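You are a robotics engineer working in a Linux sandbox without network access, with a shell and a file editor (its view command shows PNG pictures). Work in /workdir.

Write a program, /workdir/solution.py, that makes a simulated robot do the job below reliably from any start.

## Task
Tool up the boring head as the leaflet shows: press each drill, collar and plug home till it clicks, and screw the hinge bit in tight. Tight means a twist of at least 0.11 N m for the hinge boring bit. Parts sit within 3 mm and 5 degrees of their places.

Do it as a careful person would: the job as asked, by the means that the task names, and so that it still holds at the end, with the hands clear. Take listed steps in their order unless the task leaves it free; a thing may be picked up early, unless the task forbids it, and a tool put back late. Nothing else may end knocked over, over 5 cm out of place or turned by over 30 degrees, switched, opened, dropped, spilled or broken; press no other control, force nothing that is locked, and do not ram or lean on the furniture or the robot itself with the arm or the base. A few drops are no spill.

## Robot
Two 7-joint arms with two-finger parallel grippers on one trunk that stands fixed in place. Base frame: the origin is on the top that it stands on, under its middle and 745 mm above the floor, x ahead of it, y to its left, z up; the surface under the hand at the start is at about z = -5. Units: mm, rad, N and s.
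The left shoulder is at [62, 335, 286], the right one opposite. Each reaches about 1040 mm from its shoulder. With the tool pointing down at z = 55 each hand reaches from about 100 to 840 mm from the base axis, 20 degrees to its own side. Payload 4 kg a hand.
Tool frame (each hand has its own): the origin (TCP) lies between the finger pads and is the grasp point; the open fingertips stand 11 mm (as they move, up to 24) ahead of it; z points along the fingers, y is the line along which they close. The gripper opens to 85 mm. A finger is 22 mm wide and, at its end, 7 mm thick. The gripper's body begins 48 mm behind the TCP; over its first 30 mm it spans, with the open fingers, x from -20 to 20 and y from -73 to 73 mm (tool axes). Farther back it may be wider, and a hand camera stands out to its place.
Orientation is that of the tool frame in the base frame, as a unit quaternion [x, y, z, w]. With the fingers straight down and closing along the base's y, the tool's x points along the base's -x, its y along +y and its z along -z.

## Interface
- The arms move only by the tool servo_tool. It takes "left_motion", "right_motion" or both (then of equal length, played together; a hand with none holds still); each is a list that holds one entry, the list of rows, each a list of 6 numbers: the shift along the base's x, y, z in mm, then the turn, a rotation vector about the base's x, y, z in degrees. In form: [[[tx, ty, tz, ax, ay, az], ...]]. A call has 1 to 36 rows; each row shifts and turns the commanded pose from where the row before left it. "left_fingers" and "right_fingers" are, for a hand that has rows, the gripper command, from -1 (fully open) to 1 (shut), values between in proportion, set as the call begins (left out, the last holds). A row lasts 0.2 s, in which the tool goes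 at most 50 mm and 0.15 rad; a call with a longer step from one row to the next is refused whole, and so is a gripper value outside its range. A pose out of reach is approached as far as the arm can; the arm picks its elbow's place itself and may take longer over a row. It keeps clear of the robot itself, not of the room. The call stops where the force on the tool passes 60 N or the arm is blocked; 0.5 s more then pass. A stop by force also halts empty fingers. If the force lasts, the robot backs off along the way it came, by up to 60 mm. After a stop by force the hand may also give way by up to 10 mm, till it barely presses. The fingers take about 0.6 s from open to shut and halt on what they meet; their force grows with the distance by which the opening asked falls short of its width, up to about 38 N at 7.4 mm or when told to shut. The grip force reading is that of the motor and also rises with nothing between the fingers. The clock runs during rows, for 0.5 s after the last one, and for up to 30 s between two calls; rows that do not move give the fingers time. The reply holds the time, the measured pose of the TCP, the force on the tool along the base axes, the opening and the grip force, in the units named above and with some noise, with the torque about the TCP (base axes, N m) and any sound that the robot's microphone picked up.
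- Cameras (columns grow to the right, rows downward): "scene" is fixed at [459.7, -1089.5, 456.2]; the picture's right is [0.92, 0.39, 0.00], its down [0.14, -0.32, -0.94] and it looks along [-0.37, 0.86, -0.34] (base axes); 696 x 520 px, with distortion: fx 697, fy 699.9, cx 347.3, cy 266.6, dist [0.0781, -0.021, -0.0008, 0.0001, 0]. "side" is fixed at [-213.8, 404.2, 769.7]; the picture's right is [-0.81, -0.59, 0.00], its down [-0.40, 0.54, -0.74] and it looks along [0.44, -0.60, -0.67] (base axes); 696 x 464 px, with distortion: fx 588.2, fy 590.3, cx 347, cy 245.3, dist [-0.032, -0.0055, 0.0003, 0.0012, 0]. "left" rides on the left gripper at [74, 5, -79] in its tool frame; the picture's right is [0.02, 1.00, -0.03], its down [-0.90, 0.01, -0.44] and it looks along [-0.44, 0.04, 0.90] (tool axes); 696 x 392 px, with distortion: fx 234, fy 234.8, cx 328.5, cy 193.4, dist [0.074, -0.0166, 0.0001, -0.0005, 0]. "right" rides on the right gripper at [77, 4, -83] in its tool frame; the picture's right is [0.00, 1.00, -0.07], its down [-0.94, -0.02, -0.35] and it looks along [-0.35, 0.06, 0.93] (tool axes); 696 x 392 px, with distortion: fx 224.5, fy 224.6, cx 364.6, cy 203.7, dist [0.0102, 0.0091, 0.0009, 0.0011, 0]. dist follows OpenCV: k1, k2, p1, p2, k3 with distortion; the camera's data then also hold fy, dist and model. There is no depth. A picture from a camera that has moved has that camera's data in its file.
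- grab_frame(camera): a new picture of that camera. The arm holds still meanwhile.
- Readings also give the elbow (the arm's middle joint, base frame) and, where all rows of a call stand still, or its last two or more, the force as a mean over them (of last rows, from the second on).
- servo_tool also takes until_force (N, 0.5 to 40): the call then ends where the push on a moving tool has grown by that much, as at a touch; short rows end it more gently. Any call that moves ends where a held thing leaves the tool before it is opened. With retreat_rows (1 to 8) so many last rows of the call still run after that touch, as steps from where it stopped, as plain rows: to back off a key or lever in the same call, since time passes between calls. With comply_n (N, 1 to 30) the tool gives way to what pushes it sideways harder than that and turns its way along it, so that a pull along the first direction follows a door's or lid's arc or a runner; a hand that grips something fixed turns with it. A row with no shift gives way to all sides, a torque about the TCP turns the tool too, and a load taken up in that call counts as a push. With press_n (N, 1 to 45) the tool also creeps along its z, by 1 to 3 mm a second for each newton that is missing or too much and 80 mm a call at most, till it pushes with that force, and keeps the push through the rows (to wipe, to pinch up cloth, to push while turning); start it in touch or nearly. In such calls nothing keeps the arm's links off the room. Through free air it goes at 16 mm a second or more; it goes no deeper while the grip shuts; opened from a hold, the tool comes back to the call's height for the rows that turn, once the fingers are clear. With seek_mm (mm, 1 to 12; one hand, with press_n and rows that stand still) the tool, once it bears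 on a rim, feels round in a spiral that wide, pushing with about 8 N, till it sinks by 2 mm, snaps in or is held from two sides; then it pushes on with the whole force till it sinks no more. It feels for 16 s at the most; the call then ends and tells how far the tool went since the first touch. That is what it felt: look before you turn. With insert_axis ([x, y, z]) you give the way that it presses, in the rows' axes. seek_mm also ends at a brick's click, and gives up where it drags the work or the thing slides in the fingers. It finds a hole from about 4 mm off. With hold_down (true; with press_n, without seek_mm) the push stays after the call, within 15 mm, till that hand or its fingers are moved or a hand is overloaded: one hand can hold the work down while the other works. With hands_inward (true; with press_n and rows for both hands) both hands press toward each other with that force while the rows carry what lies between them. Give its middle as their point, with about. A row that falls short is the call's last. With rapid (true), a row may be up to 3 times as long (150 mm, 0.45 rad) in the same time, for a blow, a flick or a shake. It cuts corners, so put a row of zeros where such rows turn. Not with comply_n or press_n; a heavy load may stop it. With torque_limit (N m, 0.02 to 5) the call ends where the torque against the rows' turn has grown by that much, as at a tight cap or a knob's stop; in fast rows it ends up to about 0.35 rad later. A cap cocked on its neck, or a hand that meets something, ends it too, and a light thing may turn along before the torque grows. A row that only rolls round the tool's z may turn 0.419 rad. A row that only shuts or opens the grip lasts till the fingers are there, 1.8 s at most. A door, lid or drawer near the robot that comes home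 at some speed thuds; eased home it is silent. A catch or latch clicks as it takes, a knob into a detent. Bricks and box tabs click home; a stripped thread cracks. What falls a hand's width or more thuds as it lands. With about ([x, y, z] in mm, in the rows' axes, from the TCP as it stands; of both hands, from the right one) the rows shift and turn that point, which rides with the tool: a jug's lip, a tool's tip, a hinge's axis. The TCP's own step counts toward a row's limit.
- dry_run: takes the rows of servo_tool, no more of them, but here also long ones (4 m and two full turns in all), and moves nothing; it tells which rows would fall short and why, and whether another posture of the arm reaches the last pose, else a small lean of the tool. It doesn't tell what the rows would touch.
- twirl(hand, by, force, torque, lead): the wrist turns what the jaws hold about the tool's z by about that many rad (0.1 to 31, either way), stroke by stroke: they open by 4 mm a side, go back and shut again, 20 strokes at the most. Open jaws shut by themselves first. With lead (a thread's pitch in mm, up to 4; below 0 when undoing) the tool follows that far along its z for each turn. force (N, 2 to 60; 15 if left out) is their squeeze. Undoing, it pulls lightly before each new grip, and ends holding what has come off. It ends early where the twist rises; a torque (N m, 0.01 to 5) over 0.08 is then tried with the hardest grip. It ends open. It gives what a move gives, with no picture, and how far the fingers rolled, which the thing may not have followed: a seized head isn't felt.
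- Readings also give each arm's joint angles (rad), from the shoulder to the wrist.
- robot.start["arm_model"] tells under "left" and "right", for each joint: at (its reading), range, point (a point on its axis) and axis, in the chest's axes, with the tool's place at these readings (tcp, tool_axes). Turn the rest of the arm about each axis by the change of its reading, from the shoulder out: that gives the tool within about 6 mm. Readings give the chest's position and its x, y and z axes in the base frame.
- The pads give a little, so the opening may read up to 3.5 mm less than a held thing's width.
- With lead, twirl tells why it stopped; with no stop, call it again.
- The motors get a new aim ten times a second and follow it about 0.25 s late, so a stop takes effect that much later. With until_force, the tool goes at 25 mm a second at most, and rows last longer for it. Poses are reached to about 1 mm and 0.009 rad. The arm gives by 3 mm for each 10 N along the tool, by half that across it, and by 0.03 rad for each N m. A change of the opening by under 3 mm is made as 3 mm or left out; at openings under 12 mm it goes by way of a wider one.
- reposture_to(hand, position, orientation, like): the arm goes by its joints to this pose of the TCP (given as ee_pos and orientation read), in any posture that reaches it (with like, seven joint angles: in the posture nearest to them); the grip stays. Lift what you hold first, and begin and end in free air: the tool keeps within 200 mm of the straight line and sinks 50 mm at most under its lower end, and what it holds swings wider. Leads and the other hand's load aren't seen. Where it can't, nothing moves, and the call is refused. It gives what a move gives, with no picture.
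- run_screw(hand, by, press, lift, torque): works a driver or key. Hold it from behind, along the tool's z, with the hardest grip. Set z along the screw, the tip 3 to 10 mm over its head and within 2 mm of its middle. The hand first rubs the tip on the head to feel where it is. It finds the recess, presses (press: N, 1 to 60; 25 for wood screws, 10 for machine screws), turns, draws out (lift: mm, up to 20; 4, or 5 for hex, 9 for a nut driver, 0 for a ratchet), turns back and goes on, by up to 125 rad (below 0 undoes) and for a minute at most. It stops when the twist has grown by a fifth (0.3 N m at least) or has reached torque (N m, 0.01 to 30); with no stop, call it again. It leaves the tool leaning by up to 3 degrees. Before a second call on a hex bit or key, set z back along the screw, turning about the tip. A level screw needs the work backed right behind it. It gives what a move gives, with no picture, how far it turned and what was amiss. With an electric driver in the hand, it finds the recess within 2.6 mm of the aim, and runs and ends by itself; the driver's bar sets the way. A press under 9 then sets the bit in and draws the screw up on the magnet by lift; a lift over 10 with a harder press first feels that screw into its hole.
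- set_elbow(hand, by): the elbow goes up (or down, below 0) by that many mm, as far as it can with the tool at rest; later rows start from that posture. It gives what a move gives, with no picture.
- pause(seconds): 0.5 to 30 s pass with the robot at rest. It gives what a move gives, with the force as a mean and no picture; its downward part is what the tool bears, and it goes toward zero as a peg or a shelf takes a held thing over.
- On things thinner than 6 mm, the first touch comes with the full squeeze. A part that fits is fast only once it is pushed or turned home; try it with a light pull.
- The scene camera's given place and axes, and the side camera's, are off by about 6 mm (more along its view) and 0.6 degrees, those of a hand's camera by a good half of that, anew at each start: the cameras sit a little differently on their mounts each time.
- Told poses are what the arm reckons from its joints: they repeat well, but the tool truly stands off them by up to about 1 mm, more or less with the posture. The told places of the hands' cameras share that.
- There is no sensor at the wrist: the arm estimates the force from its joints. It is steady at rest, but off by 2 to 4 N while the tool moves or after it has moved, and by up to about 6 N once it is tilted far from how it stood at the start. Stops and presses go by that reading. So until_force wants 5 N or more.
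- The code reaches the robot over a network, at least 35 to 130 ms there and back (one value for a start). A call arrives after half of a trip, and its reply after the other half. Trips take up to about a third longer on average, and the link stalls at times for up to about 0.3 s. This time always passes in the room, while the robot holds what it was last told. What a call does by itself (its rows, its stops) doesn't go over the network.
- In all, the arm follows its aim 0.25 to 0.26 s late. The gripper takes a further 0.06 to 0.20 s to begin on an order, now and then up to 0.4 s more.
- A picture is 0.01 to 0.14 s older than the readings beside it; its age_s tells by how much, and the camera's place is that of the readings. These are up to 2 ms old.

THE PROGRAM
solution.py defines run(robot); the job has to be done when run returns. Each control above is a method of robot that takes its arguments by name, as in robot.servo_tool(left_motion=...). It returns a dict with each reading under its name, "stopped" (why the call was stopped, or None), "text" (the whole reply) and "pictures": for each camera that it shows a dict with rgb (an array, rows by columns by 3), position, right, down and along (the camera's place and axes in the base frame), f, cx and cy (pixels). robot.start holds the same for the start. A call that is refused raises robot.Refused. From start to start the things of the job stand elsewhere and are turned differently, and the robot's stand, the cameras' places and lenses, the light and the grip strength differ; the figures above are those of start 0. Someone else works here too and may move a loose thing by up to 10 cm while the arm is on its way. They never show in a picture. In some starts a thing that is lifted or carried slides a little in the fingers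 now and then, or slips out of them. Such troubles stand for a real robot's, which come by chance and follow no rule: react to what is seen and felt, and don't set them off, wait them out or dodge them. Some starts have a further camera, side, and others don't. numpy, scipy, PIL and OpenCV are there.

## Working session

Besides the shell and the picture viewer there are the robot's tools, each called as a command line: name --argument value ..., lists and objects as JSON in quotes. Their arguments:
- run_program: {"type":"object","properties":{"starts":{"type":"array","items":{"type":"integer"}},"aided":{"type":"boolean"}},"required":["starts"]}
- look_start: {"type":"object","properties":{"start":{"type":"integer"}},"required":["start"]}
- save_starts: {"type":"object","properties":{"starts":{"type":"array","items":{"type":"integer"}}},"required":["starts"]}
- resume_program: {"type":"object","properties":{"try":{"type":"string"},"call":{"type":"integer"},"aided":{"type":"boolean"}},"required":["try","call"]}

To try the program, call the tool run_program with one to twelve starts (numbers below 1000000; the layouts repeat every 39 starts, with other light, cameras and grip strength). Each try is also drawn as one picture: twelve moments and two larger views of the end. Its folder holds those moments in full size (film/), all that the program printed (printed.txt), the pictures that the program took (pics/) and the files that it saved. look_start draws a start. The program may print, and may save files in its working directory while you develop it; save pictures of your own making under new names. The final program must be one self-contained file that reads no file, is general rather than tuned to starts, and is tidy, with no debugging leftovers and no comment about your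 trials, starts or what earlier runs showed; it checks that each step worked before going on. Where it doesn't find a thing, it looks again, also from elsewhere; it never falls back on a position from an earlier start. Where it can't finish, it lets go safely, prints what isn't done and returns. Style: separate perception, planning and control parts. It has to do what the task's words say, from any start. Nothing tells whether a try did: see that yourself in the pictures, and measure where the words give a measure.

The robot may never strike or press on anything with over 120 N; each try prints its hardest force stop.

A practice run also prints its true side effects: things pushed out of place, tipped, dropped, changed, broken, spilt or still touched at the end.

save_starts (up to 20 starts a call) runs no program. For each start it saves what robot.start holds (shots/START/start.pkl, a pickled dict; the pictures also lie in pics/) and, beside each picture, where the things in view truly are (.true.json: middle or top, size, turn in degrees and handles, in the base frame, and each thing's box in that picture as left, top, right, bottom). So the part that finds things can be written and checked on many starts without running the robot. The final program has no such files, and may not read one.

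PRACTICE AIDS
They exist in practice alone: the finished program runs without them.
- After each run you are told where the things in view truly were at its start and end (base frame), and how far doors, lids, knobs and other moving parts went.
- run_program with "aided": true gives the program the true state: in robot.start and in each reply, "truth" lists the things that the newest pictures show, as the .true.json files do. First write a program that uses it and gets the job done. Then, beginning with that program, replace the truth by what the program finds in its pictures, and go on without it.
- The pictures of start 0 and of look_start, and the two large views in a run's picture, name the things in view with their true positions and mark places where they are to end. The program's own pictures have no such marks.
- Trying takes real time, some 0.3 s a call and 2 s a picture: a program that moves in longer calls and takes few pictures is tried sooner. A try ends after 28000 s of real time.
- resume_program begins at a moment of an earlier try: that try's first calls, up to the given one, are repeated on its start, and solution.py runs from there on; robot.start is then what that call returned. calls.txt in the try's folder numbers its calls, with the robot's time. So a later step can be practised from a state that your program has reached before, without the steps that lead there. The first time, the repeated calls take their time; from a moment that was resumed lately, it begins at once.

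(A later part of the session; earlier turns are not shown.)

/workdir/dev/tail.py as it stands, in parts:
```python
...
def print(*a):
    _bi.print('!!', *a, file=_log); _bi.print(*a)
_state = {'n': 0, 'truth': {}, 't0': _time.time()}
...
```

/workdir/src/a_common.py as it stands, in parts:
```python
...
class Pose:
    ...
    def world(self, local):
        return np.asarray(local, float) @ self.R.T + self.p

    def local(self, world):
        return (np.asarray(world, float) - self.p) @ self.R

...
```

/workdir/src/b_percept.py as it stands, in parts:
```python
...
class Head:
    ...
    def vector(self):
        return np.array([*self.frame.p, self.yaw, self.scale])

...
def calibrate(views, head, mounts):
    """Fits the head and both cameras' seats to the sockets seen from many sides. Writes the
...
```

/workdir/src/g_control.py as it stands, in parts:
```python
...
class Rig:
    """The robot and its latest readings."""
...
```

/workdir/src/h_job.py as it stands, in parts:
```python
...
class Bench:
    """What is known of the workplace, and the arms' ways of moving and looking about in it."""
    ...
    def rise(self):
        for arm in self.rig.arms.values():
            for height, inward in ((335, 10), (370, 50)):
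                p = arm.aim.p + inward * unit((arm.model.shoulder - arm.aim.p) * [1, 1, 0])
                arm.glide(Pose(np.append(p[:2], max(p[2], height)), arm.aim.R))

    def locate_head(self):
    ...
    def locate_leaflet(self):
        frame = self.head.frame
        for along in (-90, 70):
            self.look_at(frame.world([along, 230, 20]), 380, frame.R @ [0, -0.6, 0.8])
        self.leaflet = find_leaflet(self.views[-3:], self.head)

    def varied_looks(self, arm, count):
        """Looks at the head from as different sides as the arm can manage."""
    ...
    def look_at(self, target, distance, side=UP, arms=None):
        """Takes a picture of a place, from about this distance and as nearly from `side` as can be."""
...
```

```bash
cd /workdir && cat src/d_kin.py src/e_plan.py
```

```text
# ======================================================================================
# Planning
# ======================================================================================

def fingertip_reach(opening):
    """How far the fingertips stand ahead of the TCP at this opening."""
    link = 57.15
    return 24.3 - link + np.sqrt(link ** 2 - (opening / 2 - 5.5) ** 2)


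def zyz_angles(R):
    """Both sets of z-y-z Euler angles of a stack of rotations."""
    first = np.stack([np.arctan2(R[:, 1, 2], R[:, 0, 2]), np.arccos(np.clip(R[:, 2, 2], -1, 1)),
                      np.arctan2(R[:, 2, 1], -R[:, 2, 0])], axis=1)
    return first, first * [1, -1, 1] + [np.pi, 0, np.pi]


class ArmModel:
    """Forward and inverse kinematics of one arm, for stacks of postures."""
    LIMIT_MARGIN = 0.05

    def __init__(self, start, hand):
        told = start["arm_model"][hand]
        chest = Pose(np.array(start["chest position"]), np.array(start["chest axes"]).T)
        self.low, self.high = np.array(told["range"]).T
        self.points = chest.world(told["point"])
        self.axes = unit(np.array(told["axis"]) @ chest.R.T)
        tool_axes = Rotation.from_matrix(chest.R @ np.array(told["tool_axes"]).T).as_matrix()
        self.tool = Pose(chest.world(told["tcp"]), tool_axes)
        p, R, points, axes = self.chain(-np.array([told["at"]]))
        self.tool, self.points, self.axes = Pose(p[0], R[0]), points[0], axes[0]
        self.signs = np.sign(self.axes.sum(axis=1))
        self.shoulder = np.append(self.points[0, :2], self.points[1, 2])
        self.upper, self.fore, self.hand = np.diff([*self.points[1::2, 2], self.tool.p[2]])

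    def chain(self, q):
        """TCP places, tool axes, joint points and joint axes for postures q (n by 7)."""
        R = np.tile(np.eye(3), (len(q), 1, 1))
        t = np.zeros((len(q), 3))
        points, axes = [], []
        for point, axis, angle in zip(self.points, self.axes, q.T):
            points.append(R @ point + t)
            axes.append(R @ axis)
            R = R @ turn(angle[:, None] * axis)
            t = points[-1] - R @ point
        return R @ self.tool.p + t, R @ self.tool.R, np.stack(points, 1), np.stack(axes, 1)

    def pose(self, q):
        p, R, _, _ = self.chain(q[None])
        return Pose(p[0], R[0])

    def slack(self, q):
        """The distance of each posture from its nearest joint limit."""
        return np.minimum(q - self.low, self.high - q).min(axis=-1)

    def converge(self, q, goal, rounds=6):
        """Brings postures to a pose by least motion; tells which got there within the limits."""
        for _ in range(rounds + 1):
            p, R, points, axes = self.chain(q)
            error = np.hstack([(goal.p - p) / 300, rotvec_of(goal.R @ R.transpose(0, 2, 1))])
            if np.abs(error).max() < 2e-4:
                break
            J = np.concatenate([np.cross(axes, p[:, None] - points) / 300, axes], axis=2)
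            gram = J.transpose(0, 2, 1) @ J + 1e-4 * np.eye(6)
            q = q + np.clip((J @ np.linalg.solve(gram, error[..., None]))[..., 0], -0.3, 0.3)
        return q, (norm(error) < 2e-3) & (self.slack(q) > self.LIMIT_MARGIN)

    def postures(self, goal):
        """Postures that reach a pose, spread over the elbow's circle and both flips."""
        line = goal.p - self.hand * goal.R[:, 2] - self.shoulder
        span, along = norm(line), unit(line)
        bend = (span ** 2 - self.upper ** 2 - self.fore ** 2) / (2 * self.upper * self.fore)
        if not np.cos(self.high[3]) - 0.02 < bend < np.cos(0.3):
            return np.zeros((0, 7))
        foot = (span ** 2 + self.upper ** 2 - self.fore ** 2) / (2 * span)
        side = unit(np.cross(UP, along))
        swivel = np.radians(np.arange(-90, 91, 15))[:, None]
        outward = np.cos(swivel) * np.cross(along, side) + np.sin(swivel) * side
        elbow = foot * along + np.sqrt(self.upper ** 2 - foot ** 2) * outward
        hinge = unit(np.cross(elbow, line - elbow))
        upper = np.stack([np.cross(hinge, unit(elbow)), hinge, unit(elbow)], axis=2)
        fore = upper @ turn([0, np.arccos(bend), 0])
        wrist = fore.transpose(0, 2, 1) @ goal.R @ self.tool.R.T
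        middle = np.full((len(elbow), 1), np.arccos(bend))
        q = np.vstack([np.hstack([a, middle, b])
                       for a in zyz_angles(upper) for b in zyz_angles(wrist)])
        q = (q * self.signs + np.pi) % (2 * np.pi) - np.pi
        q = q[self.slack(q) > 0]
        if not len(q):
            return q
        q, good = self.converge(q, goal)
        return q[good]


def robot_solids():
    """The robot's mast and the columns of both arms."""
    solids = [Solid.rod([0, 0, -20], [0, 0, 50], 55), Solid.rod([0, 0, 50], [0, 0, 90], 44),
              Solid.box(BASE, [-110, -28, 84], [78, 28, 114]), Solid.rod([-72, 0, 84], [-72, 0, 128], 42),
              Solid.rod([0, 0, 105], [-240, 0, 1030], 19), Solid.rod([-230, 0, 900], [-230, 0, 1150], 130)]
    for y in (330, -330):
        solids += [Solid.box(BASE, [5, y - 55, -20], [115, y + 55, 5]), Solid.rod([60, y, 0], [60, y, 330], 50)]
    return solids


def room_solids(head):
    """The bench that the head is bolted to, the wall behind it, and what stands at its ends."""
    top = -Head.HEIGHT * head.scale
    return [Solid.box(head.frame, low, high) for low, high in (
        ([-1200, -900, top - 200], [1200, 900, top]), ([-1200, 470, -300], [1200, 900, 1500]),
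        ([-1200, -900, -300], [-785, 900, 1500]), ([760, -900, -300], [1200, 900, 1500]))]


def hand_spheres(opening):
    """The hand as groups of spheres (x, y, z, radius) in the tool frame, with more room allowed
    for the farther they lie from the fingertips."""
    tip, gap = fingertip_reach(opening), opening / 2
    groups = []
    for side in (-1, 1):
        finger = [[x, gap + 3.5, tip - 3.5 - 5 * k, 3.5] for x in (-7.5, -2.5, 2.5, 7.5) for k in range(7)]
        finger += [[x, gap + y, tip, 0] for x in (-11, 0, 11) for y in (0, 7)]
        finger += [[x, gap + 9, tip - 10 - 6 * k, 4.2] for x in (-4, 4) for k in range(5)]
        links = [[x, gap + y, tip - 47, 11] for x in (-8, 8) for y in (10, 25)]
        for share in (0.25, 0.5, 0.75, 1.0):
            for (y0, z0), (y1, z1) in (((gap + 8, tip - 47), (13, -78)), ((gap + 25, tip - 47), (60, -66 - gap / 2))):
                links += [[x, y0 + share * (y1 - y0), z0 + share * (z1 - z0), 9] for x in (-12, 0, 12)]
        groups += [np.array(finger) * [1, side, 1, 1], np.array(links) * [1, side, 1, 1]]
    palm = [[x, y, -57, 10] for x in (-11, 0, 11) for y in (-20, -10, 0, 10, 20)]
    palm += [[0, y, -80, 24] for y in (-24, 0, 24)]
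    body = [[*(26 * heading(a))[:2], -107, 17] for a in np.arange(10) * np.pi / 5]
    body += [[0, 0, z, 45] for z in range(-130, -270, -26)]
    body += [[-46, y, z, 17] for y in (-10, 10) for z in (-95, -112)]
    body += [[58, y, -149, 24] for y in (-32, -11, 11, 32)]
    camera = [[83, y, -95, 23] for y in (-7, 7)] + [[52, 0, -112, 14]]
    return groups + [np.array(g, float) for g in (palm, body, camera)]


class Obstacles:
    """Solids, stacked for quick distance queries."""
    FAR = 30.0

    def __init__(self, solids):
        self.p = np.array([s.pose.p for s in solids])
        self.R = np.array([s.pose.R for s in solids])
        self.half = np.array([s.half for s in solids])
        self.round = np.array([s.round for s in solids])

    def _distance(self, points, which):
        """Signed distances of points (n by k by 3) from the n solids numbered in `which`."""
        local = np.abs((points - self.p[which, None]) @ self.R[which])
        is_round = self.round[which]
        local[is_round, :, 0] = np.hypot(local[is_round, :, 0], local[is_round, :, 1])
        local[is_round, :, 1] = 0
        out = local - self.half[which, None]
        return norm(np.maximum(out, 0)) + np.minimum(out.max(axis=-1), 0)

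    def distances(self, points):
        """Signed distances (solids by points)."""
        return self._distance(points[None], np.arange(len(self.p)))

    def clearance(self, p, R, groups):
        """The room around sphere groups that ride on each of the tool poses p, R."""
        room = np.full(len(p), self.FAR)
        for group in groups:
            middle = group[:, :3].mean(axis=0)
            bound = (norm(group[:, :3] - middle) + group[:, 3]).max()
            solid, pose = np.nonzero(self.distances(p + R @ middle) < bound + room)
            centres = p[pose, None] + group[:, :3] @ R[pose].transpose(0, 2, 1)
            np.minimum.at(room, pose, (self._distance(centres, solid) - group[:, 3]).min(axis=1))
        return room


def arm_solids(model, q):
    """An arm at rest, as an obstacle for the other one."""
    p, R, points, _ = model.chain(q[None])
    chain = [model.shoulder, points[0, 3], points[0, 5], p[0]]
    return [Solid.rod(a - 50 * unit(b - a), b + 40 * unit(b - a), radius)
            for a, b, radius in zip(chain, chain[1:], (70, 65, 95))]


class Space:
    """Where one arm can go among the solids, with a given opening and load.
    The low solids concern the hand alone."""
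    TRAVEL_ROOM = 14.0

    def __init__(self, model, solids, low_solids, opening, load=None):
        self.model = model
        self.groups = hand_spheres(opening) + ([] if load is None else [load])
        self.obstacles = Obstacles(solids + low_solids)
        self.large = Obstacles(solids)
        self.beyond_shoulder = Obstacles([s for s in solids if norm((s.pose.p - model.shoulder)[:2]) > 5])

    def hand_room(self, poses):
        return self.obstacles.clearance(np.array([t.p for t in poses]), np.array([t.R for t in poses]), self.groups)

    def arm_room(self, q):
        p, R, points, _ = self.model.chain(q)
        shoulder, elbow, wrist = self.model.shoulder, points[:, 3], points[:, 5]
        room = np.full(len(q), Obstacles.FAR)
        for obstacles, a, b, radii in ((self.beyond_shoulder, shoulder, elbow, [66, 60, 56, 56, 56, 60, 66, 72]),
                                       (self.large, elbow, wrist, [66, 58, 50, 48, 50, 58, 62])):
            shares = np.arange(1, len(radii) + 1)[:, None, None] / len(radii)
            distance = obstacles.distances((a + shares * (b - a)).reshape(-1, 3)).min(axis=0)
            room = np.minimum(room, (distance.reshape(len(radii), -1).T - radii).min(axis=1))
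        upper = elbow - shoulder
        for *centre, radius in ([0, 0, -10, 55], [0, 0, -90, 70], [75, 0, -115, 45], [0, 0, -180, 45]):
            offset = p + R @ centre - shoulder
            share = np.clip((offset * upper).sum(axis=1) / norm(upper) ** 2, 0, 1)
            room = np.minimum(room, norm(offset - share[:, None] * upper) - radius - np.where(share < 0.2, 75, 55))
        return room

    def room(self, q):
        p, R, _, _ = self.model.chain(q)
        return np.minimum(self.arm_room(q), self.obstacles.clearance(p, R, self.groups))

    def effort(self, q, near):
        """How little a posture is liked: far from `near`, close to a limit, or with a low elbow."""
        _, _, points, _ = self.model.chain(q)
        return (norm((q - near) * [1, 1, 1, 1, 0.6, 0.6, 0.4]) + 4 * np.maximum(0.3 - self.model.slack(q), 0)
                + 3 * np.maximum(0.6 - q[:, 3], 0) + 2 * np.maximum(0.35 - np.abs(q[:, 5]), 0)
                + np.maximum(550 - points[:, 3, 2], 0) / 200)

    def posture_for(self, poses, near):
        """The best posture at the first pose from which the arm can follow all the others,
        and its effort; (None, inf) if there is none."""
        first = q = self.model.postures(poses[0])
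        effort = np.zeros(len(q))
        for pose in poses:
            if not len(q):
                break
            moved, good = self.model.converge(q, pose)
            good &= (self.arm_room(moved) > 4) & (np.abs(moved - q).max(axis=1) < 0.7)
            effort = np.maximum(effort, self.effort(moved, near))
            first, q, effort = first[good], moved[good], effort[good]
        return (first[effort.argmin()], effort.min()) if len(q) else (None, np.inf)

    def path(self, start, goal):
        """Postures that lead from start to goal along clear straight lines in joint space."""
        ends = np.array([start, goal])
        end_room = np.minimum(self.room(ends), self.TRAVEL_ROOM) - 1.5

        def clear(a, b):
            q = np.linspace(a, b, int(norm(b - a) / 0.025) + 2)
            needed = np.minimum((end_room + 40 * norm(q[:, None] - ends)).min(axis=1), self.TRAVEL_ROOM)
            return all((self.room(q[k::5]) > needed[k::5]).all() for k in range(min(5, len(q))))

        if clear(start, goal):
            return [goal]
        for height in (200, 260, 330, 400):
            route = [start]
            for q in ends:
                pose = self.model.pose(q)
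                raised, good = self.model.converge(q[None], pose.shifted(UP * max(height - pose.p[2], 0)), 10)
                route += list(raised[good])
            route.append(goal)
            if all(clear(a, b) for a, b in zip(route, route[1:])):
                return self._shortened(route, clear)
        return self._shortened(self._explore(start, goal, clear), clear)

    def _explore(self, start, goal, clear):
        """Grows random trees from both ends until they meet."""
        rng = np.random.default_rng(0)
        trees = [[start]], [[goal]]
        for attempt in range(500):
            aim = start + rng.random() * (goal - start) + rng.normal(size=7) * (0.25 + attempt / 400)
            aim = np.clip(aim, self.model.low + 0.1, self.model.high - 0.1)
            if self.room(aim[None])[0] < self.TRAVEL_ROOM:
                continue
            joined = []
            for tree in trees:
                for route in sorted(tree, key=lambda r: norm(r[-1] - aim))[:2]:
                    if clear(route[-1], aim):
                        tree.append(route + [aim])
                        joined.append(route)
                        break
            if len(joined) == 2:
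                return joined[0] + [aim] + joined[1][::-1]
        raise Setback("no clear way for the arm")

    @staticmethod
    def _shortened(route, clear):
        short, i = [], 0
        while i < len(route) - 1:
            i = next(j for j in range(len(route) - 1, i, -1) if j == i + 1 or clear(route[i], route[j]))
            short.append(route[i])
        return short


def pointing_down(yaw, pitch=0.0, roll=0.0):
    """Tool axes with the fingers down and the camera behind them as seen along `yaw`;
    a pitch swings the fingers forward, a roll sideways."""
    return turn(UP * yaw) @ np.diag([-1.0, 1.0, -1.0]) @ turn([roll, 0, 0]) @ turn([0, -pitch, 0])


SIGHT = unit([-0.27, 0, 1])


def sighting_pose(camera, target, axes, distance):
    """The tool pose that has a target in the free part of the picture, at this distance."""
    return Pose(target - axes @ (camera + distance * SIGHT), axes)
```

```bash
cd /workdir && cat src/g_control.py src/h_job.py dev/tail.py dev/build.sh dev/lib.py dev/fake0.py dev/summ2.py
```

```text
# ======================================================================================
# Control
# ======================================================================================

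class Rig:
    """The robot and its latest readings."""

    def __init__(self, robot):
        self.robot = robot
        self.reading = robot.start
        self.sounds = []
        self.arms = {hand: Arm(self, hand) for hand in ("left", "right")}

    def call(self, control, **arguments):
        try:
            reply = getattr(self.robot, control)(**arguments)
        except self.robot.Refused as refusal:
            raise Setback(f"{control} was refused: {refusal}") from None
        if "time_s" in reply:
            self.reading = reply
        if reply.get("heard"):
            self.sounds.append(str(reply["heard"]))
        return reply

    def other(self, arm):
        return next(a for a in self.arms.values() if a is not arm)


class Arm:
    """One arm with its gripper and camera. `aim` is the pose that it was last told to take."""

    def __init__(self, rig, hand):
        self.rig, self.hand = rig, hand
        self.model = ArmModel(rig.reading, hand)
        self.aim = self.pose
        self.mount = np.zeros(6)
        self.camera = np.array([80.0, 0.0, -83.0])

    def read(self, name):
        return np.array(self.rig.reading[f"{self.hand}_{name}"], float)

    @property
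    def pose(self):
        return Pose(self.read("ee_pos"), Rotation.from_quat(self.read("orientation")).as_matrix())

    @property
    def joints(self):
        return self.read("joint angles")

    @property
    def opening(self):
        return float(self.read("opening"))

    def look(self):
        picture = self.rig.call("grab_frame", camera=self.hand)["pictures"][self.hand]
        return View(picture, self.hand, self.mount, self.pose, self.opening)

    def _rows(self, rows, **options):
        return self.rig.call("servo_tool", **{f"{self.hand}_motion": [np.asarray(rows, float).tolist()]}, **options)

    def rest(self, rows=1, **options):
        return self._rows(np.zeros((rows, 6)), **options)

    def set_opening(self, opening):
        self.rest(**{f"{self.hand}_fingers": float(np.clip(1 - opening / 42.5, -1, 1))})

    def glide(self, goal, speed=120.0, **options):
        """Moves the aim along a straight line; tells why the arm stopped early, or None."""
        shift, spin = goal.p - self.aim.p, rotvec_of(goal.R @ self.aim.R.T)
        count = int(np.clip(max(norm(shift) / (0.2 * speed), norm(spin) / 0.12), 0, 34)) + 1
        row = np.concatenate([shift, np.degrees(spin)]) / count
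        reply = self._rows([row] * count + [np.zeros(6)], **options)
        self.aim = self.pose if reply["stopped"] else goal
        return reply["stopped"]

    def travel(self, path, goal=None):
        """Follows postures; the last one is brought exactly to `goal`, if that is given."""
        for q in path:
            hops = np.linspace(self.joints, q, int(np.abs(q - self.joints)[:6].max() / 0.8) + 2)[1:]
            for k, hop in enumerate(hops):
                exact = goal is not None and q is path[-1] and k == len(hops) - 1
                pose = goal if exact else self.model.pose(hop)
                reply = self.rig.call("reposture_to", hand=self.hand, position=pose.p.tolist(),
                                      orientation=Rotation.from_matrix(pose.R).as_quat().tolist(), like=hop.tolist())
                self.aim = self.pose if reply["stopped"] else pose
                if reply["stopped"]:
                    raise Setback(f"the {self.hand} arm stopped on its way: {reply['stopped']}")


# ======================================================================================
# The job
# ======================================================================================

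class Bench:
    """What is known of the workplace, and the arms' ways of moving and looking about in it."""

    def __init__(self, rig):
        self.rig = rig
        self.head = self.leaflet = None
        self.trays = []
        self.parts = []
        self.views = []

    def furniture(self):
        """The large solids that have been found."""
        solids = robot_solids() + [tray.solid for tray in self.trays]
        if self.head:
            solids += self.head.solids() + room_solids(self.head)
        return solids + (self.leaflet.solids() if self.leaflet else [])

    def unexplored(self):
        """The room that things not yet found might fill."""
        if not self.head:
            return [Solid.box(BASE, [-900, -1500, -100], [1500, 1200, 295])]
        solids = [] if self.leaflet else [Solid.box(self.head.frame, [-450, 110, -100], [450, 600, 215])]
        return solids + ([] if self.parts else [Solid.box(self.head.frame, [-450, -90, -100], [450, 90, 10])])

    def space(self, arm, opening=None, load=None, alone=False):
        other = self.rig.other(arm)
        solids = self.furniture() + ([] if alone else arm_solids(other.model, other.joints))
        return Space(arm.model, solids, self.unexplored(), arm.opening if opening is None else opening, load)

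    def go(self, arm, pose, q=None):
        space = self.space(arm)
        if q is None:
            q, _ = space.posture_for([pose], arm.joints)
        if q is None:
            raise Setback(f"the {arm.hand} arm cannot reach {pose.p.round()}")
        arm.travel(space.path(arm.joints, q), pose)

    def park(self, arm):
        """Folds an arm upright, with its hand on the side away from the other arm."""
        bearing = -1.4 if arm.hand == "right" else self.head.yaw + np.pi / 2 + 0.2
        while arm.hand == "left" and self.head.frame.local(arm.model.shoulder + 270 * heading(bearing))[0] > -620:
            bearing += 0.05
        q = arm.model.signs * [bearing, -0.1, 0, 1.75, 0, 1.5, 0]
        q[6] = np.clip(arm.joints[6], -2.0, 2.0)
        if norm(arm.joints - q) > 0.3:
            arm.travel(self.space(arm).path(arm.joints, q))

    def look_from(self, arm, pose, q=None):
        self.park(self.rig.other(arm))
        self.go(arm, pose, q)
        arm.rest()
        self.views.append(arm.look())
        return self.views[-1]

    def rise(self):
        for arm in self.rig.arms.values():
            for height, inward in ((335, 10), (370, 50)):
                p = arm.aim.p + inward * unit((arm.model.shoulder - arm.aim.p) * [1, 1, 0])
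                arm.glide(Pose(np.append(p[:2], max(p[2], height)), arm.aim.R))

    def locate_head(self):
        arm = self.rig.arms["left"]
        for x, y, yaw in ((290, -170, 0.2), (230, -130, 0.55), (330, -190, 0.0), (230, -200, 0.0), (330, -130, 0.5)):
            view = self.look_from(arm, Pose(np.array([x, y, 335.0]), pointing_down(yaw)))
            self.head = find_head(view, -5.0)
            if self.head:
                return
        raise Setback("the boring head was not found")

    def locate_leaflet(self):
        frame = self.head.frame
        for along in (-90, 70):
            self.look_at(frame.world([along, 230, 20]), 380, frame.R @ [0, -0.6, 0.8])
        self.leaflet = find_leaflet(self.views[-3:], self.head)

    def varied_looks(self, arm, count):
        """Looks at the head from as different sides as the arm can manage."""
        self.park(self.rig.other(arm))
        space = self.space(arm)
        rng = np.random.default_rng(1)
        poses = [sighting_pose(arm.camera, self.head.frame.world([rng.uniform(-110, 110), 0, 0]),
                               pointing_down(rng.uniform(-np.pi, np.pi), rng.uniform(-0.6, 0.3), rng.uniform(-0.45, 0.45)),
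                               rng.uniform(165, 230)) for _ in range(250)]
        poses = [p for p, room in zip(poses, space.hand_room(poses)) if room > 25]
        options = [(p, q) for p in poses for q, _ in [space.posture_for([p], arm.joints)]
                   if q is not None and space.effort(q[None], q)[0] < 0.2 and space.arm_room(q[None])[0] > 20]
        traits = np.array([[*p.R[:, 0], *2 * p.R[:, 2], *p.p / 150] for p, _ in options])
        chosen = [int(np.argmin([norm(q - arm.joints) for _, q in options]))]
        while len(chosen) < count:
            chosen.append(int(norm(traits[:, None] - traits[chosen]).min(axis=1).argmax()))
        chosen = set(chosen)
        while chosen:
            nearest = min(chosen, key=lambda i: norm(options[i][1] - arm.joints))
            chosen.remove(nearest)
            try:
                self.look_from(arm, *options[nearest])
            except Setback as setback:
                print(setback)

    def look_at(self, target, distance, side=UP, arms=None):
        """Takes a picture of a place, from about this distance and as nearly from `side` as can be."""
        sides = [unit(side)] + [unit(heading(a) * np.tan(lean) + UP) for lean in (0.25, 0.55, 0.85)
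                                for a in np.arange(8) * np.pi / 4 + lean]
        sides = [s for s in sides if all(solid.entry(target + distance * s, -s) > distance - 25 for solid in self.furniture())]
        options = []
        for arm in arms or self.rig.arms.values():
            space = self.space(arm, alone=True)
            poses, costs = [], []
            for s in sides or [UP]:
                for yaw in np.arange(10) * np.pi / 5:
                    axes = swing(pointing_down(yaw) @ SIGHT, -s) @ pointing_down(yaw)
                    for factor in (1.0, 1.25):
                        poses.append(sighting_pose(arm.camera, target, axes, distance * factor))
                        costs.append(4 * angle_between(s, side) + 6 * (factor - 1) + angle_between(axes[:, 2], -UP))
            options += [(cost, arm, space, pose) for cost, pose, room in zip(costs, poses, space.hand_room(poses)) if room > 18]
        plans = []
        for cost, arm, space, pose in sorted(options, key=lambda o: o[0]):
            if len(plans) > 3 and cost + 0.5 > min(p[0] for p in plans):
                break
            q, effort = space.posture_for([pose], arm.joints)
            if q is not None:
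                plans.append((cost + effort, arm, pose, q))
        for _, arm, pose, q in sorted(plans, key=lambda p: p[0])[:4]:
            try:
                return self.look_from(arm, pose, q)
            except Setback as setback:
                print(setback)
        raise Setback(f"no way to look at {target.round()}")


def run(robot):
    rig = Rig(robot)
    bench = Bench(rig)
    bench.rise()
    bench.locate_head()
    bench.locate_leaflet()
    spots = {"left": [(-325, 0, 220), (-400, 0, 330), (-150, -90, 300), (-150, 90, 300)],
             "right": [(150, 90, 300), (150, -90, 300), (325, 0, 220), (400, 0, 330)]}
    for hand, arm in rig.arms.items():
        bench.varied_looks(arm, 7)
        for u, v, d in spots[hand]:
            try:
                bench.look_at(bench.head.frame.world([u, v, -80]), d)
            except Setback as setback:
                print(setback)
    head, error = calibrate(bench.views, bench.head, {h: a.mount for h, a in rig.arms.items()})
    print(bench.head.vector().round(2), head.vector().round(3), round(error, 3), bench.leaflet and bench.leaflet.frame.p.round())


# ---- development harness ----
import json as _json, time as _time, sys as _sys, pickle as _pickle, builtins as _bi
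_log = open('log.txt', 'w', buffering=1)
_meta = open('views.jsonl', 'w', buffering=1)
np.set_printoptions(suppress=True, precision=2, linewidth=200)
def dbg(*a): _bi.print('#', *a, file=_log)
def print(*a):
    _bi.print('!!', *a, file=_log); _bi.print(*a)
_state = {'n': 0, 'truth': {}, 't0': _time.time()}
_call = Rig.call
def _logged(self, control, **k):
    h = k.get('hand') or k.get('camera') or ('left' if 'left_motion' in k else 'right')
    if h not in ('left', 'right'): h = 'left'
    a = {x: (np.round(np.sum(v[0], axis=0), 1).tolist() + [len(v[0])] if x.endswith('motion') else np.round(v, 2).tolist() if not isinstance(v, (str, bool)) else v) for x, v in k.items() if x not in ('hand', 'orientation', 'camera')}
    try:
        r = _call(self, control, **k)
    except Setback as e:
        _bi.print('REFUSED', control, h, a, e, file=_log); raise
    _state['n'] += 1
    if 'truth' in r: _state['truth'] = r['truth']
    g = self.reading
    if control == 'grab_frame':
        _meta.write(_json.dumps({'n': _state['n'], 'hand': k['camera'], 'p': g[h + '_ee_pos'], 'q': g[h + '_orientation'], 'open': g[h + '_opening'], 'truth': r.get('truth'), 'joints': {x: g[x + '_joint angles'] for x in ('left', 'right')}}) + '\n')
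        _state['v'] = _state.get('v', -1) + 1
        _bi.print(_state['n'], 'LOOK', h, 'view', _state['v'], file=_log); return r
    extra = {x: v for x, v in r.items() if not x.startswith(('left_', 'right_', 'chest', 'truth', 'text', 'pictures', 'time', 'left joints', 'right joints')) and v is not None}
    if 'like' in a: extra['dq'] = round(float(np.abs(np.array(a.pop('like')) - g[h + '_joint angles']).max()), 2); a.pop('position'); extra['q'] = np.round(g[h + '_joint angles'], 2).tolist()
    _bi.print(_state['n'], f"{g['time_s']:.0f}s/{_time.time() - _state['t0']:.0f}", control[:5], h[0], ' '.join(f"{x.replace(h + '_', '')[:7]}={v}" for x, v in a.items()).replace('.0,', ',').replace(', ', ','), '->', g[h + '_ee_pos'], 'F', g[h + '_force'], 'o', g[h + '_opening'], extra or '', file=_log)
    return r
Rig.call = _logged
cd /workdir; cat src/*.py > solution.py
if [ "$1" != final ]; then cat dev/tail.py $@ >> solution.py; fi
python3 -m py_compile solution.py
import pickle,re,time,sys,glob,json,os
sys.path.insert(0,'/workdir/dev')
from cam import load
exec(''.join(open(f).read() for f in sorted(glob.glob('/workdir/src/*.py'))))
np.set_printoptions(suppress=True,precision=2,linewidth=200)
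def dbg(*a): pass
def load_views(d):
    M={'left':np.zeros(6),'right':np.zeros(6)}
    fs=[f[:-4] for f in sorted(glob.glob(d+'/pics/*.png'),key=lambda f:int(os.path.basename(f).split('_')[0])) if not os.path.basename(f).startswith('000_')]
    vs=[]
    for f,l in zip(fs,open(d+'/views.jsonl')):
        m=json.loads(l);assert f.endswith(m['hand'])
        v=View(load(f),m['hand'],M[m['hand']],Pose(np.array(m['p']),Rotation.from_quat(m['q']).as_matrix()),m['open']);v.meta=m;v.file=f;vs.append(v)
    return vs,M
def sheet(ims,cols,name='view/a.png',scale=1):
    ims=[cv2.resize(i,None,fx=scale,fy=scale,interpolation=cv2.INTER_AREA if scale<1 else cv2.INTER_CUBIC) for i in ims]
    ims+=[ims[0]*0]*(-len(ims)%cols)
    cv2.imwrite('/workdir/'+name,np.vstack([np.hstack(ims[i:i+cols]) for i in range(0,len(ims),cols)])[...,::-1])
import pickle,sys,glob,time,traceback
sys.path.insert(0,'dev');from summ2 import things
exec(''.join(open(f).read() for f in sorted(glob.glob('src/*.py'))))
np.set_printoptions(suppress=True,precision=2,linewidth=200)
class Fake:
    class Refused(Exception):pass
    def __init__(s,n):
        s.start=pickle.load(open(f'shots/{n}/start.pkl','rb'));s.M={h:ArmModel(s.start,h) for h in('left','right')}
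        s.q={h:np.array(s.start[h+'_joint angles']) for h in s.M};s.o={h:85. for h in s.M};s.t=0;s.n=0
    def rep(s):
        s.n+=1;r={'stopped':None,'time_s':s.t}
        for h in s.M:
            P=s.M[h].pose(s.q[h]);r.update({h+'_ee_pos':P.p,h+'_orientation':Rotation.from_matrix(P.R).as_quat(),h+'_joint angles':s.q[h],h+'_opening':s.o[h],h+'_force':[0,0,0]})
        return r
    def reposture_to(s,hand,position,orientation,like):
        s.t+=np.abs(np.array(like)-s.q[hand]).max();s.q[hand]=np.array(like);return s.rep()
    def servo_tool(s,**k):
        for h in s.M:
            if h+'_fingers' in k:s.o[h]=(1-k[h+'_fingers'])*42.5
            for r in k.get(h+'_motion',[[]])[0]:
                P=s.M[h].pose(s.q[h]);q,ok=s.M[h].converge(s.q[h][None],Pose(P.p+r[:3],turn(np.radians(r[3:]))@P.R))
                if ok[0]:s.q[h]=q[0]
                else: print('short',h,q)
        return s.rep()
    def grab_frame(s,camera): return {'pictures':s.start['pictures']}
for n in map(int,sys.argv[1:]):
    t=things(n);D=np.array([x['centre'] for x in t if 'drill' in x['name']]);an=np.radians(t[0]['yaw']);B=turn(UP*an);L=D@B;o=B@((L.max(0)+L.min(0))/2);sc=t[0]['size'][2]/81
    H=Head.from_vector([o[0],o[1],t[0]['foot_top_z'][0]+84*sc,an,sc])
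    lf=[x for x in t if 'leaf' in x['name']]
    if not lf: continue
    lf=lf[0];a=np.radians(lf['yaw']);c=np.array(lf['centre'])-heading(a+np.pi/2)*lf['size'][1]/2
    LF=Leaflet.at([c[0],c[1],a,lf['size'][0]/400],H.bench_z)
    find_head=lambda *a:H;find_leaflet=lambda *a:LF;calibrate=lambda *a:(H,0)
    f=Fake(n);t0=time.time()
    try: run(f)
    except Exception: print(traceback.format_exc()[-300:])
    print(n,f.n,round(f.t,1),round(time.time()-t0,1))
import json,pickle,numpy as np,glob
def things(s):
    out=[]
    for f in glob.glob(f'shots/{s}/pics/*.true.json'):
        for x in json.load(open(f))['things']:
            if not any(x['name']==y['name'] and x['centre']==y['centre'] for y in out): out.append(x)
    return out
if __name__=='__main__':
  for s in range(39):
    st=pickle.load(open(f'shots/{s}/start.pkl','rb'))
    t=things(s)
    print(s,len(st['pictures']),len(t),'yaw',t[0]['yaw'],'; '.join(f"{x['name'][:3]} {[int(v) for v in x['centre']]} t{x['tilt']}" for x in sorted(t,key=lambda x:x['name']) if x['name'][:3] in('bla','hin') or x['tilt']!=0))
```

```bash
cd /workdir && sh dev/build.sh && python3 dev/summ2.py | cut -c1-170 && ls runs/005_start2/pics runs/006_start2/pics | head -60
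```

```text
0 4 13 yaw -93.0 bla [349, -3, 4] t90; bla [124, -207, 4] t90; hin [332, 129, 7] t72
1 4 13 yaw -83.0 bla [164, -65, 15] t90; bla [238, -207, 6] t90; hin [101, 194, 9] t72
2 4 13 yaw -59.0 bla [186, 223, 1] t90; bla [388, -151, 1] t90; hin [189, -138, 4] t72
3 4 13 yaw -60.0 bla [127, 2, 7] t90; bla [605, -407, 7] t90; hin [216, 234, 10] t72
4 4 13 yaw -53.0 bla [8, 96, 3] t90; bla [536, -382, 3] t90; hin [-60, 246, 16] t108
5 4 13 yaw -85.0 bla [346, -259, 0] t90; bla [375, -204, 0] t90; cou [387, -530, 0] t90; hin [110, -133, 3] t72
6 4 13 yaw -85.0 bla [344, 171, 9] t90; bla [392, -553, 9] t90; hin [152, -35, 12] t72
7 4 13 yaw -82.0 bla [404, -226, 5] t90; bla [233, -387, 5] t90; hin [262, 224, 9] t72
8 4 13 yaw -81.0 bla [312, 99, 9] t90; bla [363, -512, 9] t90; hin [131, -198, 12] t72
9 4 13 yaw -93.0 bla [176, 89, 8] t90; bla [315, -494, 8] t90; hin [433, 19, 11] t72
10 4 12 yaw -77.0 bla [81, 6, 5] t90; bla [150, -439, 5] t90
11 4 13 yaw -58.0 bla [185, -186, 1] t90; bla [246, -214, 1] t90; hin [280, 139, 5] t72
12 4 13 yaw -83.0 bla [177, 88, 1] t90; bla [202, -162, 1] t90; hin [299, 302, 4] t72
13 4 13 yaw -88.0 bla [335, 140, 9] t90; bla [125, -269, 9] t90; hin [333, -181, 13] t72
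14 4 13 yaw -95.0 bla [238, -19, 6] t90; bla [185, -186, 6] t90; hin [423, -217, 9] t72
15 4 13 yaw -88.0 bla [257, 14, 1] t90; bla [395, -337, 1] t90; hin [235, -151, 4] t72
16 4 13 yaw -59.0 bla [194, 248, 4] t90; bla [412, -96, 4] t90; hin [272, 17, 7] t72
17 4 13 yaw -54.0 bla [173, 27, 6] t90; bla [592, -414, 6] t90; hin [33, 229, 9] t72
18 4 13 yaw -94.0 bla [155, -92, 5] t90; bla [144, -492, 5] t90; hin [203, -72, 10] t63
19 4 13 yaw -76.0 bla [180, -235, 2] t90; bla [408, -318, 2] t90; hin [391, -65, 5] t72
20 4 13 yaw -91.0 bla [158, 213, 4] t90; bla [167, -421, 3] t90; hin [322, -176, 7] t72
21 4 13 yaw -59.0 bla [108, -142, 0] t90; bla [228, -320, 1] t90; hin [-19, 205, 14] t109
22 4 13 yaw -88.0 bla [224, -223, 7] t90; bla [215, -572, 7] t90; hin [368, -99, 10] t72
23 4 13 yaw -81.0 bla [306, 243, 4] t90; bla [415, -500, 4] t90; hin [99, 188, 7] t72
24 4 13 yaw -86.0 bla [266, 178, 2] t90; bla [325, -393, 2] t90; hin [269, -150, 10] t92
25 4 13 yaw -90.0 bla [90, 52, 1] t90; bla [309, -450, 1] t90; hin [256, -160, 4] t72
26 4 12 yaw -97.0 bla [403, -20, 3] t90; bla [330, -245, 3] t90; hin [185, -53, 7] t72
27 4 13 yaw -54.0 bla [206, 74, 5] t90; bla [256, -302, 4] t90; hin [-85, 150, 8] t72
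28 4 13 yaw -54.0 bla [12, 237, 5] t90; bla [313, -60, 5] t90; hin [-36, 126, 18] t107
29 4 13 yaw -91.0 bla [185, -28, 13] t90; bla [140, -550, 3] t90; hin [129, -2, 6] t72
30 4 13 yaw -78.0 bla [96, 149, 7] t90; bla [206, -549, 7] t90; hin [244, 16, 11] t77
31 4 13 yaw -79.0 bla [361, -147, 3] t90; bla [447, -616, 3] t90; hin [337, 27, 6] t72
32 4 13 yaw -59.0 bla [188, 165, 0] t90; bla [371, -265, 0] t90; hin [130, 58, 3] t72
33 4 13 yaw -85.0 bla [259, 58, 5] t90; bla [260, -630, 5] t90; hin [386, 24, 8] t72
34 4 13 yaw -52.0 bla [228, 16, 2] t90; bla [331, -366, 2] t90; hin [266, 81, 5] t72
35 4 13 yaw -82.0 bla [230, -172, 9] t90; bla [249, -267, 9] t90; hin [195, 107, 11] t72
36 4 13 yaw -56.0 bla [106, 238, 8] t90; bla [413, -541, 8] t90; hin [356, -8, 11] t72
37 4 13 yaw -100.0 bla [164, -213, 5] t90; bla [282, -633, 5] t90; hin [170, -107, 8] t72
38 4 13 yaw -81.0 bla [223, 216, 9] t90; bla [221, -353, 9] t90; hin [379, 102, 12] t72
runs/005_start2/pics:
000_left.json
000_left.png
000_right.json
000_right.png
000_scene.json
000_scene.png
000_side.json
000_side.png
006_right.json
006_right.png
010_right.json
010_right.png
015_right.json
015_right.png
020_right.json
020_right.png
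024_right.json
024_right.png
029_right.json
029_right.png
034_right.json
034_right.png
039_right.json
039_right.png
044_right.json
044_right.png
052_right.json
052_right.png
055_right.json
055_right.png
057_right.json
057_right.png
059_right.json
059_right.png

runs/006_start2/pics:
000_left.json
000_left.png
000_right.json
000_right.png
000_scene.json
000_scene.png
000_side.json
000_side.png
006_right.json
006_right.png
009_right.json
009_right.png
015_left.json
015_left.png
016_right.json
016_right.png
018_left.json
018_left.png
024_right.json
024_right.png
049_right.json
049_right.png
060_left.json
```

View /workdir/start0/pics/000_scene.png

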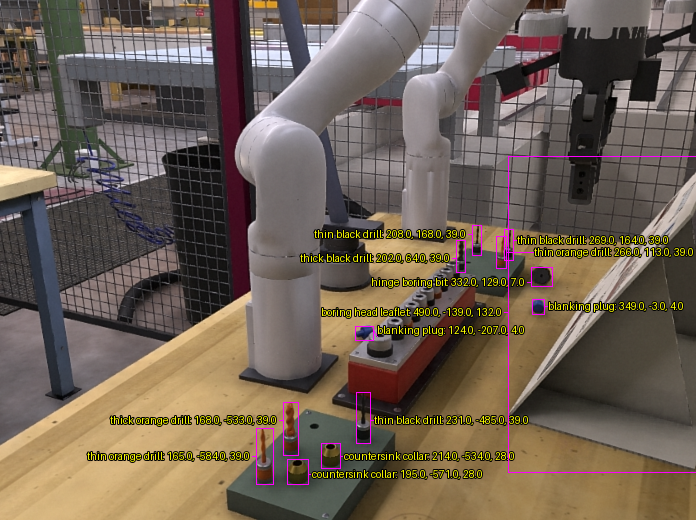

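```bash
cd /workdir && cat > dev/x_collect.py <<'EOF'

def run(robot):
    rig = Rig(robot)
    bench = Bench(rig)
    bench.rise()
    bench.locate_head()
    bench.locate_leaflet()
    seen = {}
    def note():
        for t in _state['truth']:
            seen[(t['name'], tuple(np.round(np.array(t['centre']) / 15)))] = t
    spots = {"left": [(-325, 0, 220), (-400, 0, 330), (-150, -90, 300), (-150, 90, 300)],
             "right": [(150, 90, 300), (150, -90, 300), (325, 0, 220), (400, 0, 330)]}
    for hand, arm in rig.arms.items():
        bench.varied_looks(arm, 7)
        for u, v, d in spots[hand]:
            try:
                bench.look_at(bench.head.frame.world([u, v, -80]), d); note()
            except Setback as setback:
                print(setback)
    bench.head, error = calibrate(bench.views, bench.head, {h: a.mount for h, a in rig.arms.items()})
    print(bench.head.vector().round(2), round(error, 3), len(bench.views))
    F = bench.head.frame
    todo = [np.array(t['centre'], float) for t in seen.values() if t['tilt'] > 20 and 'leaf' not in t['name']]
    todo = [(p, 160) for p in todo] + [(F.world([u, 0, -45]), 215) for u in (-325, 325)]
    for p, d in sorted(todo, key=lambda t: -F.local(t[0])[0]):
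        for side in ([0.5, 0.2, 1], [-0.5, 0.2, 1], [0, -0.6, 1]):
            try:
                bench.look_at(p, d, F.R @ side)
            except Setback as setback:
                print(setback)
EOF
sh dev/build.sh dev/x_collect.py
```

```text
(no output)
```

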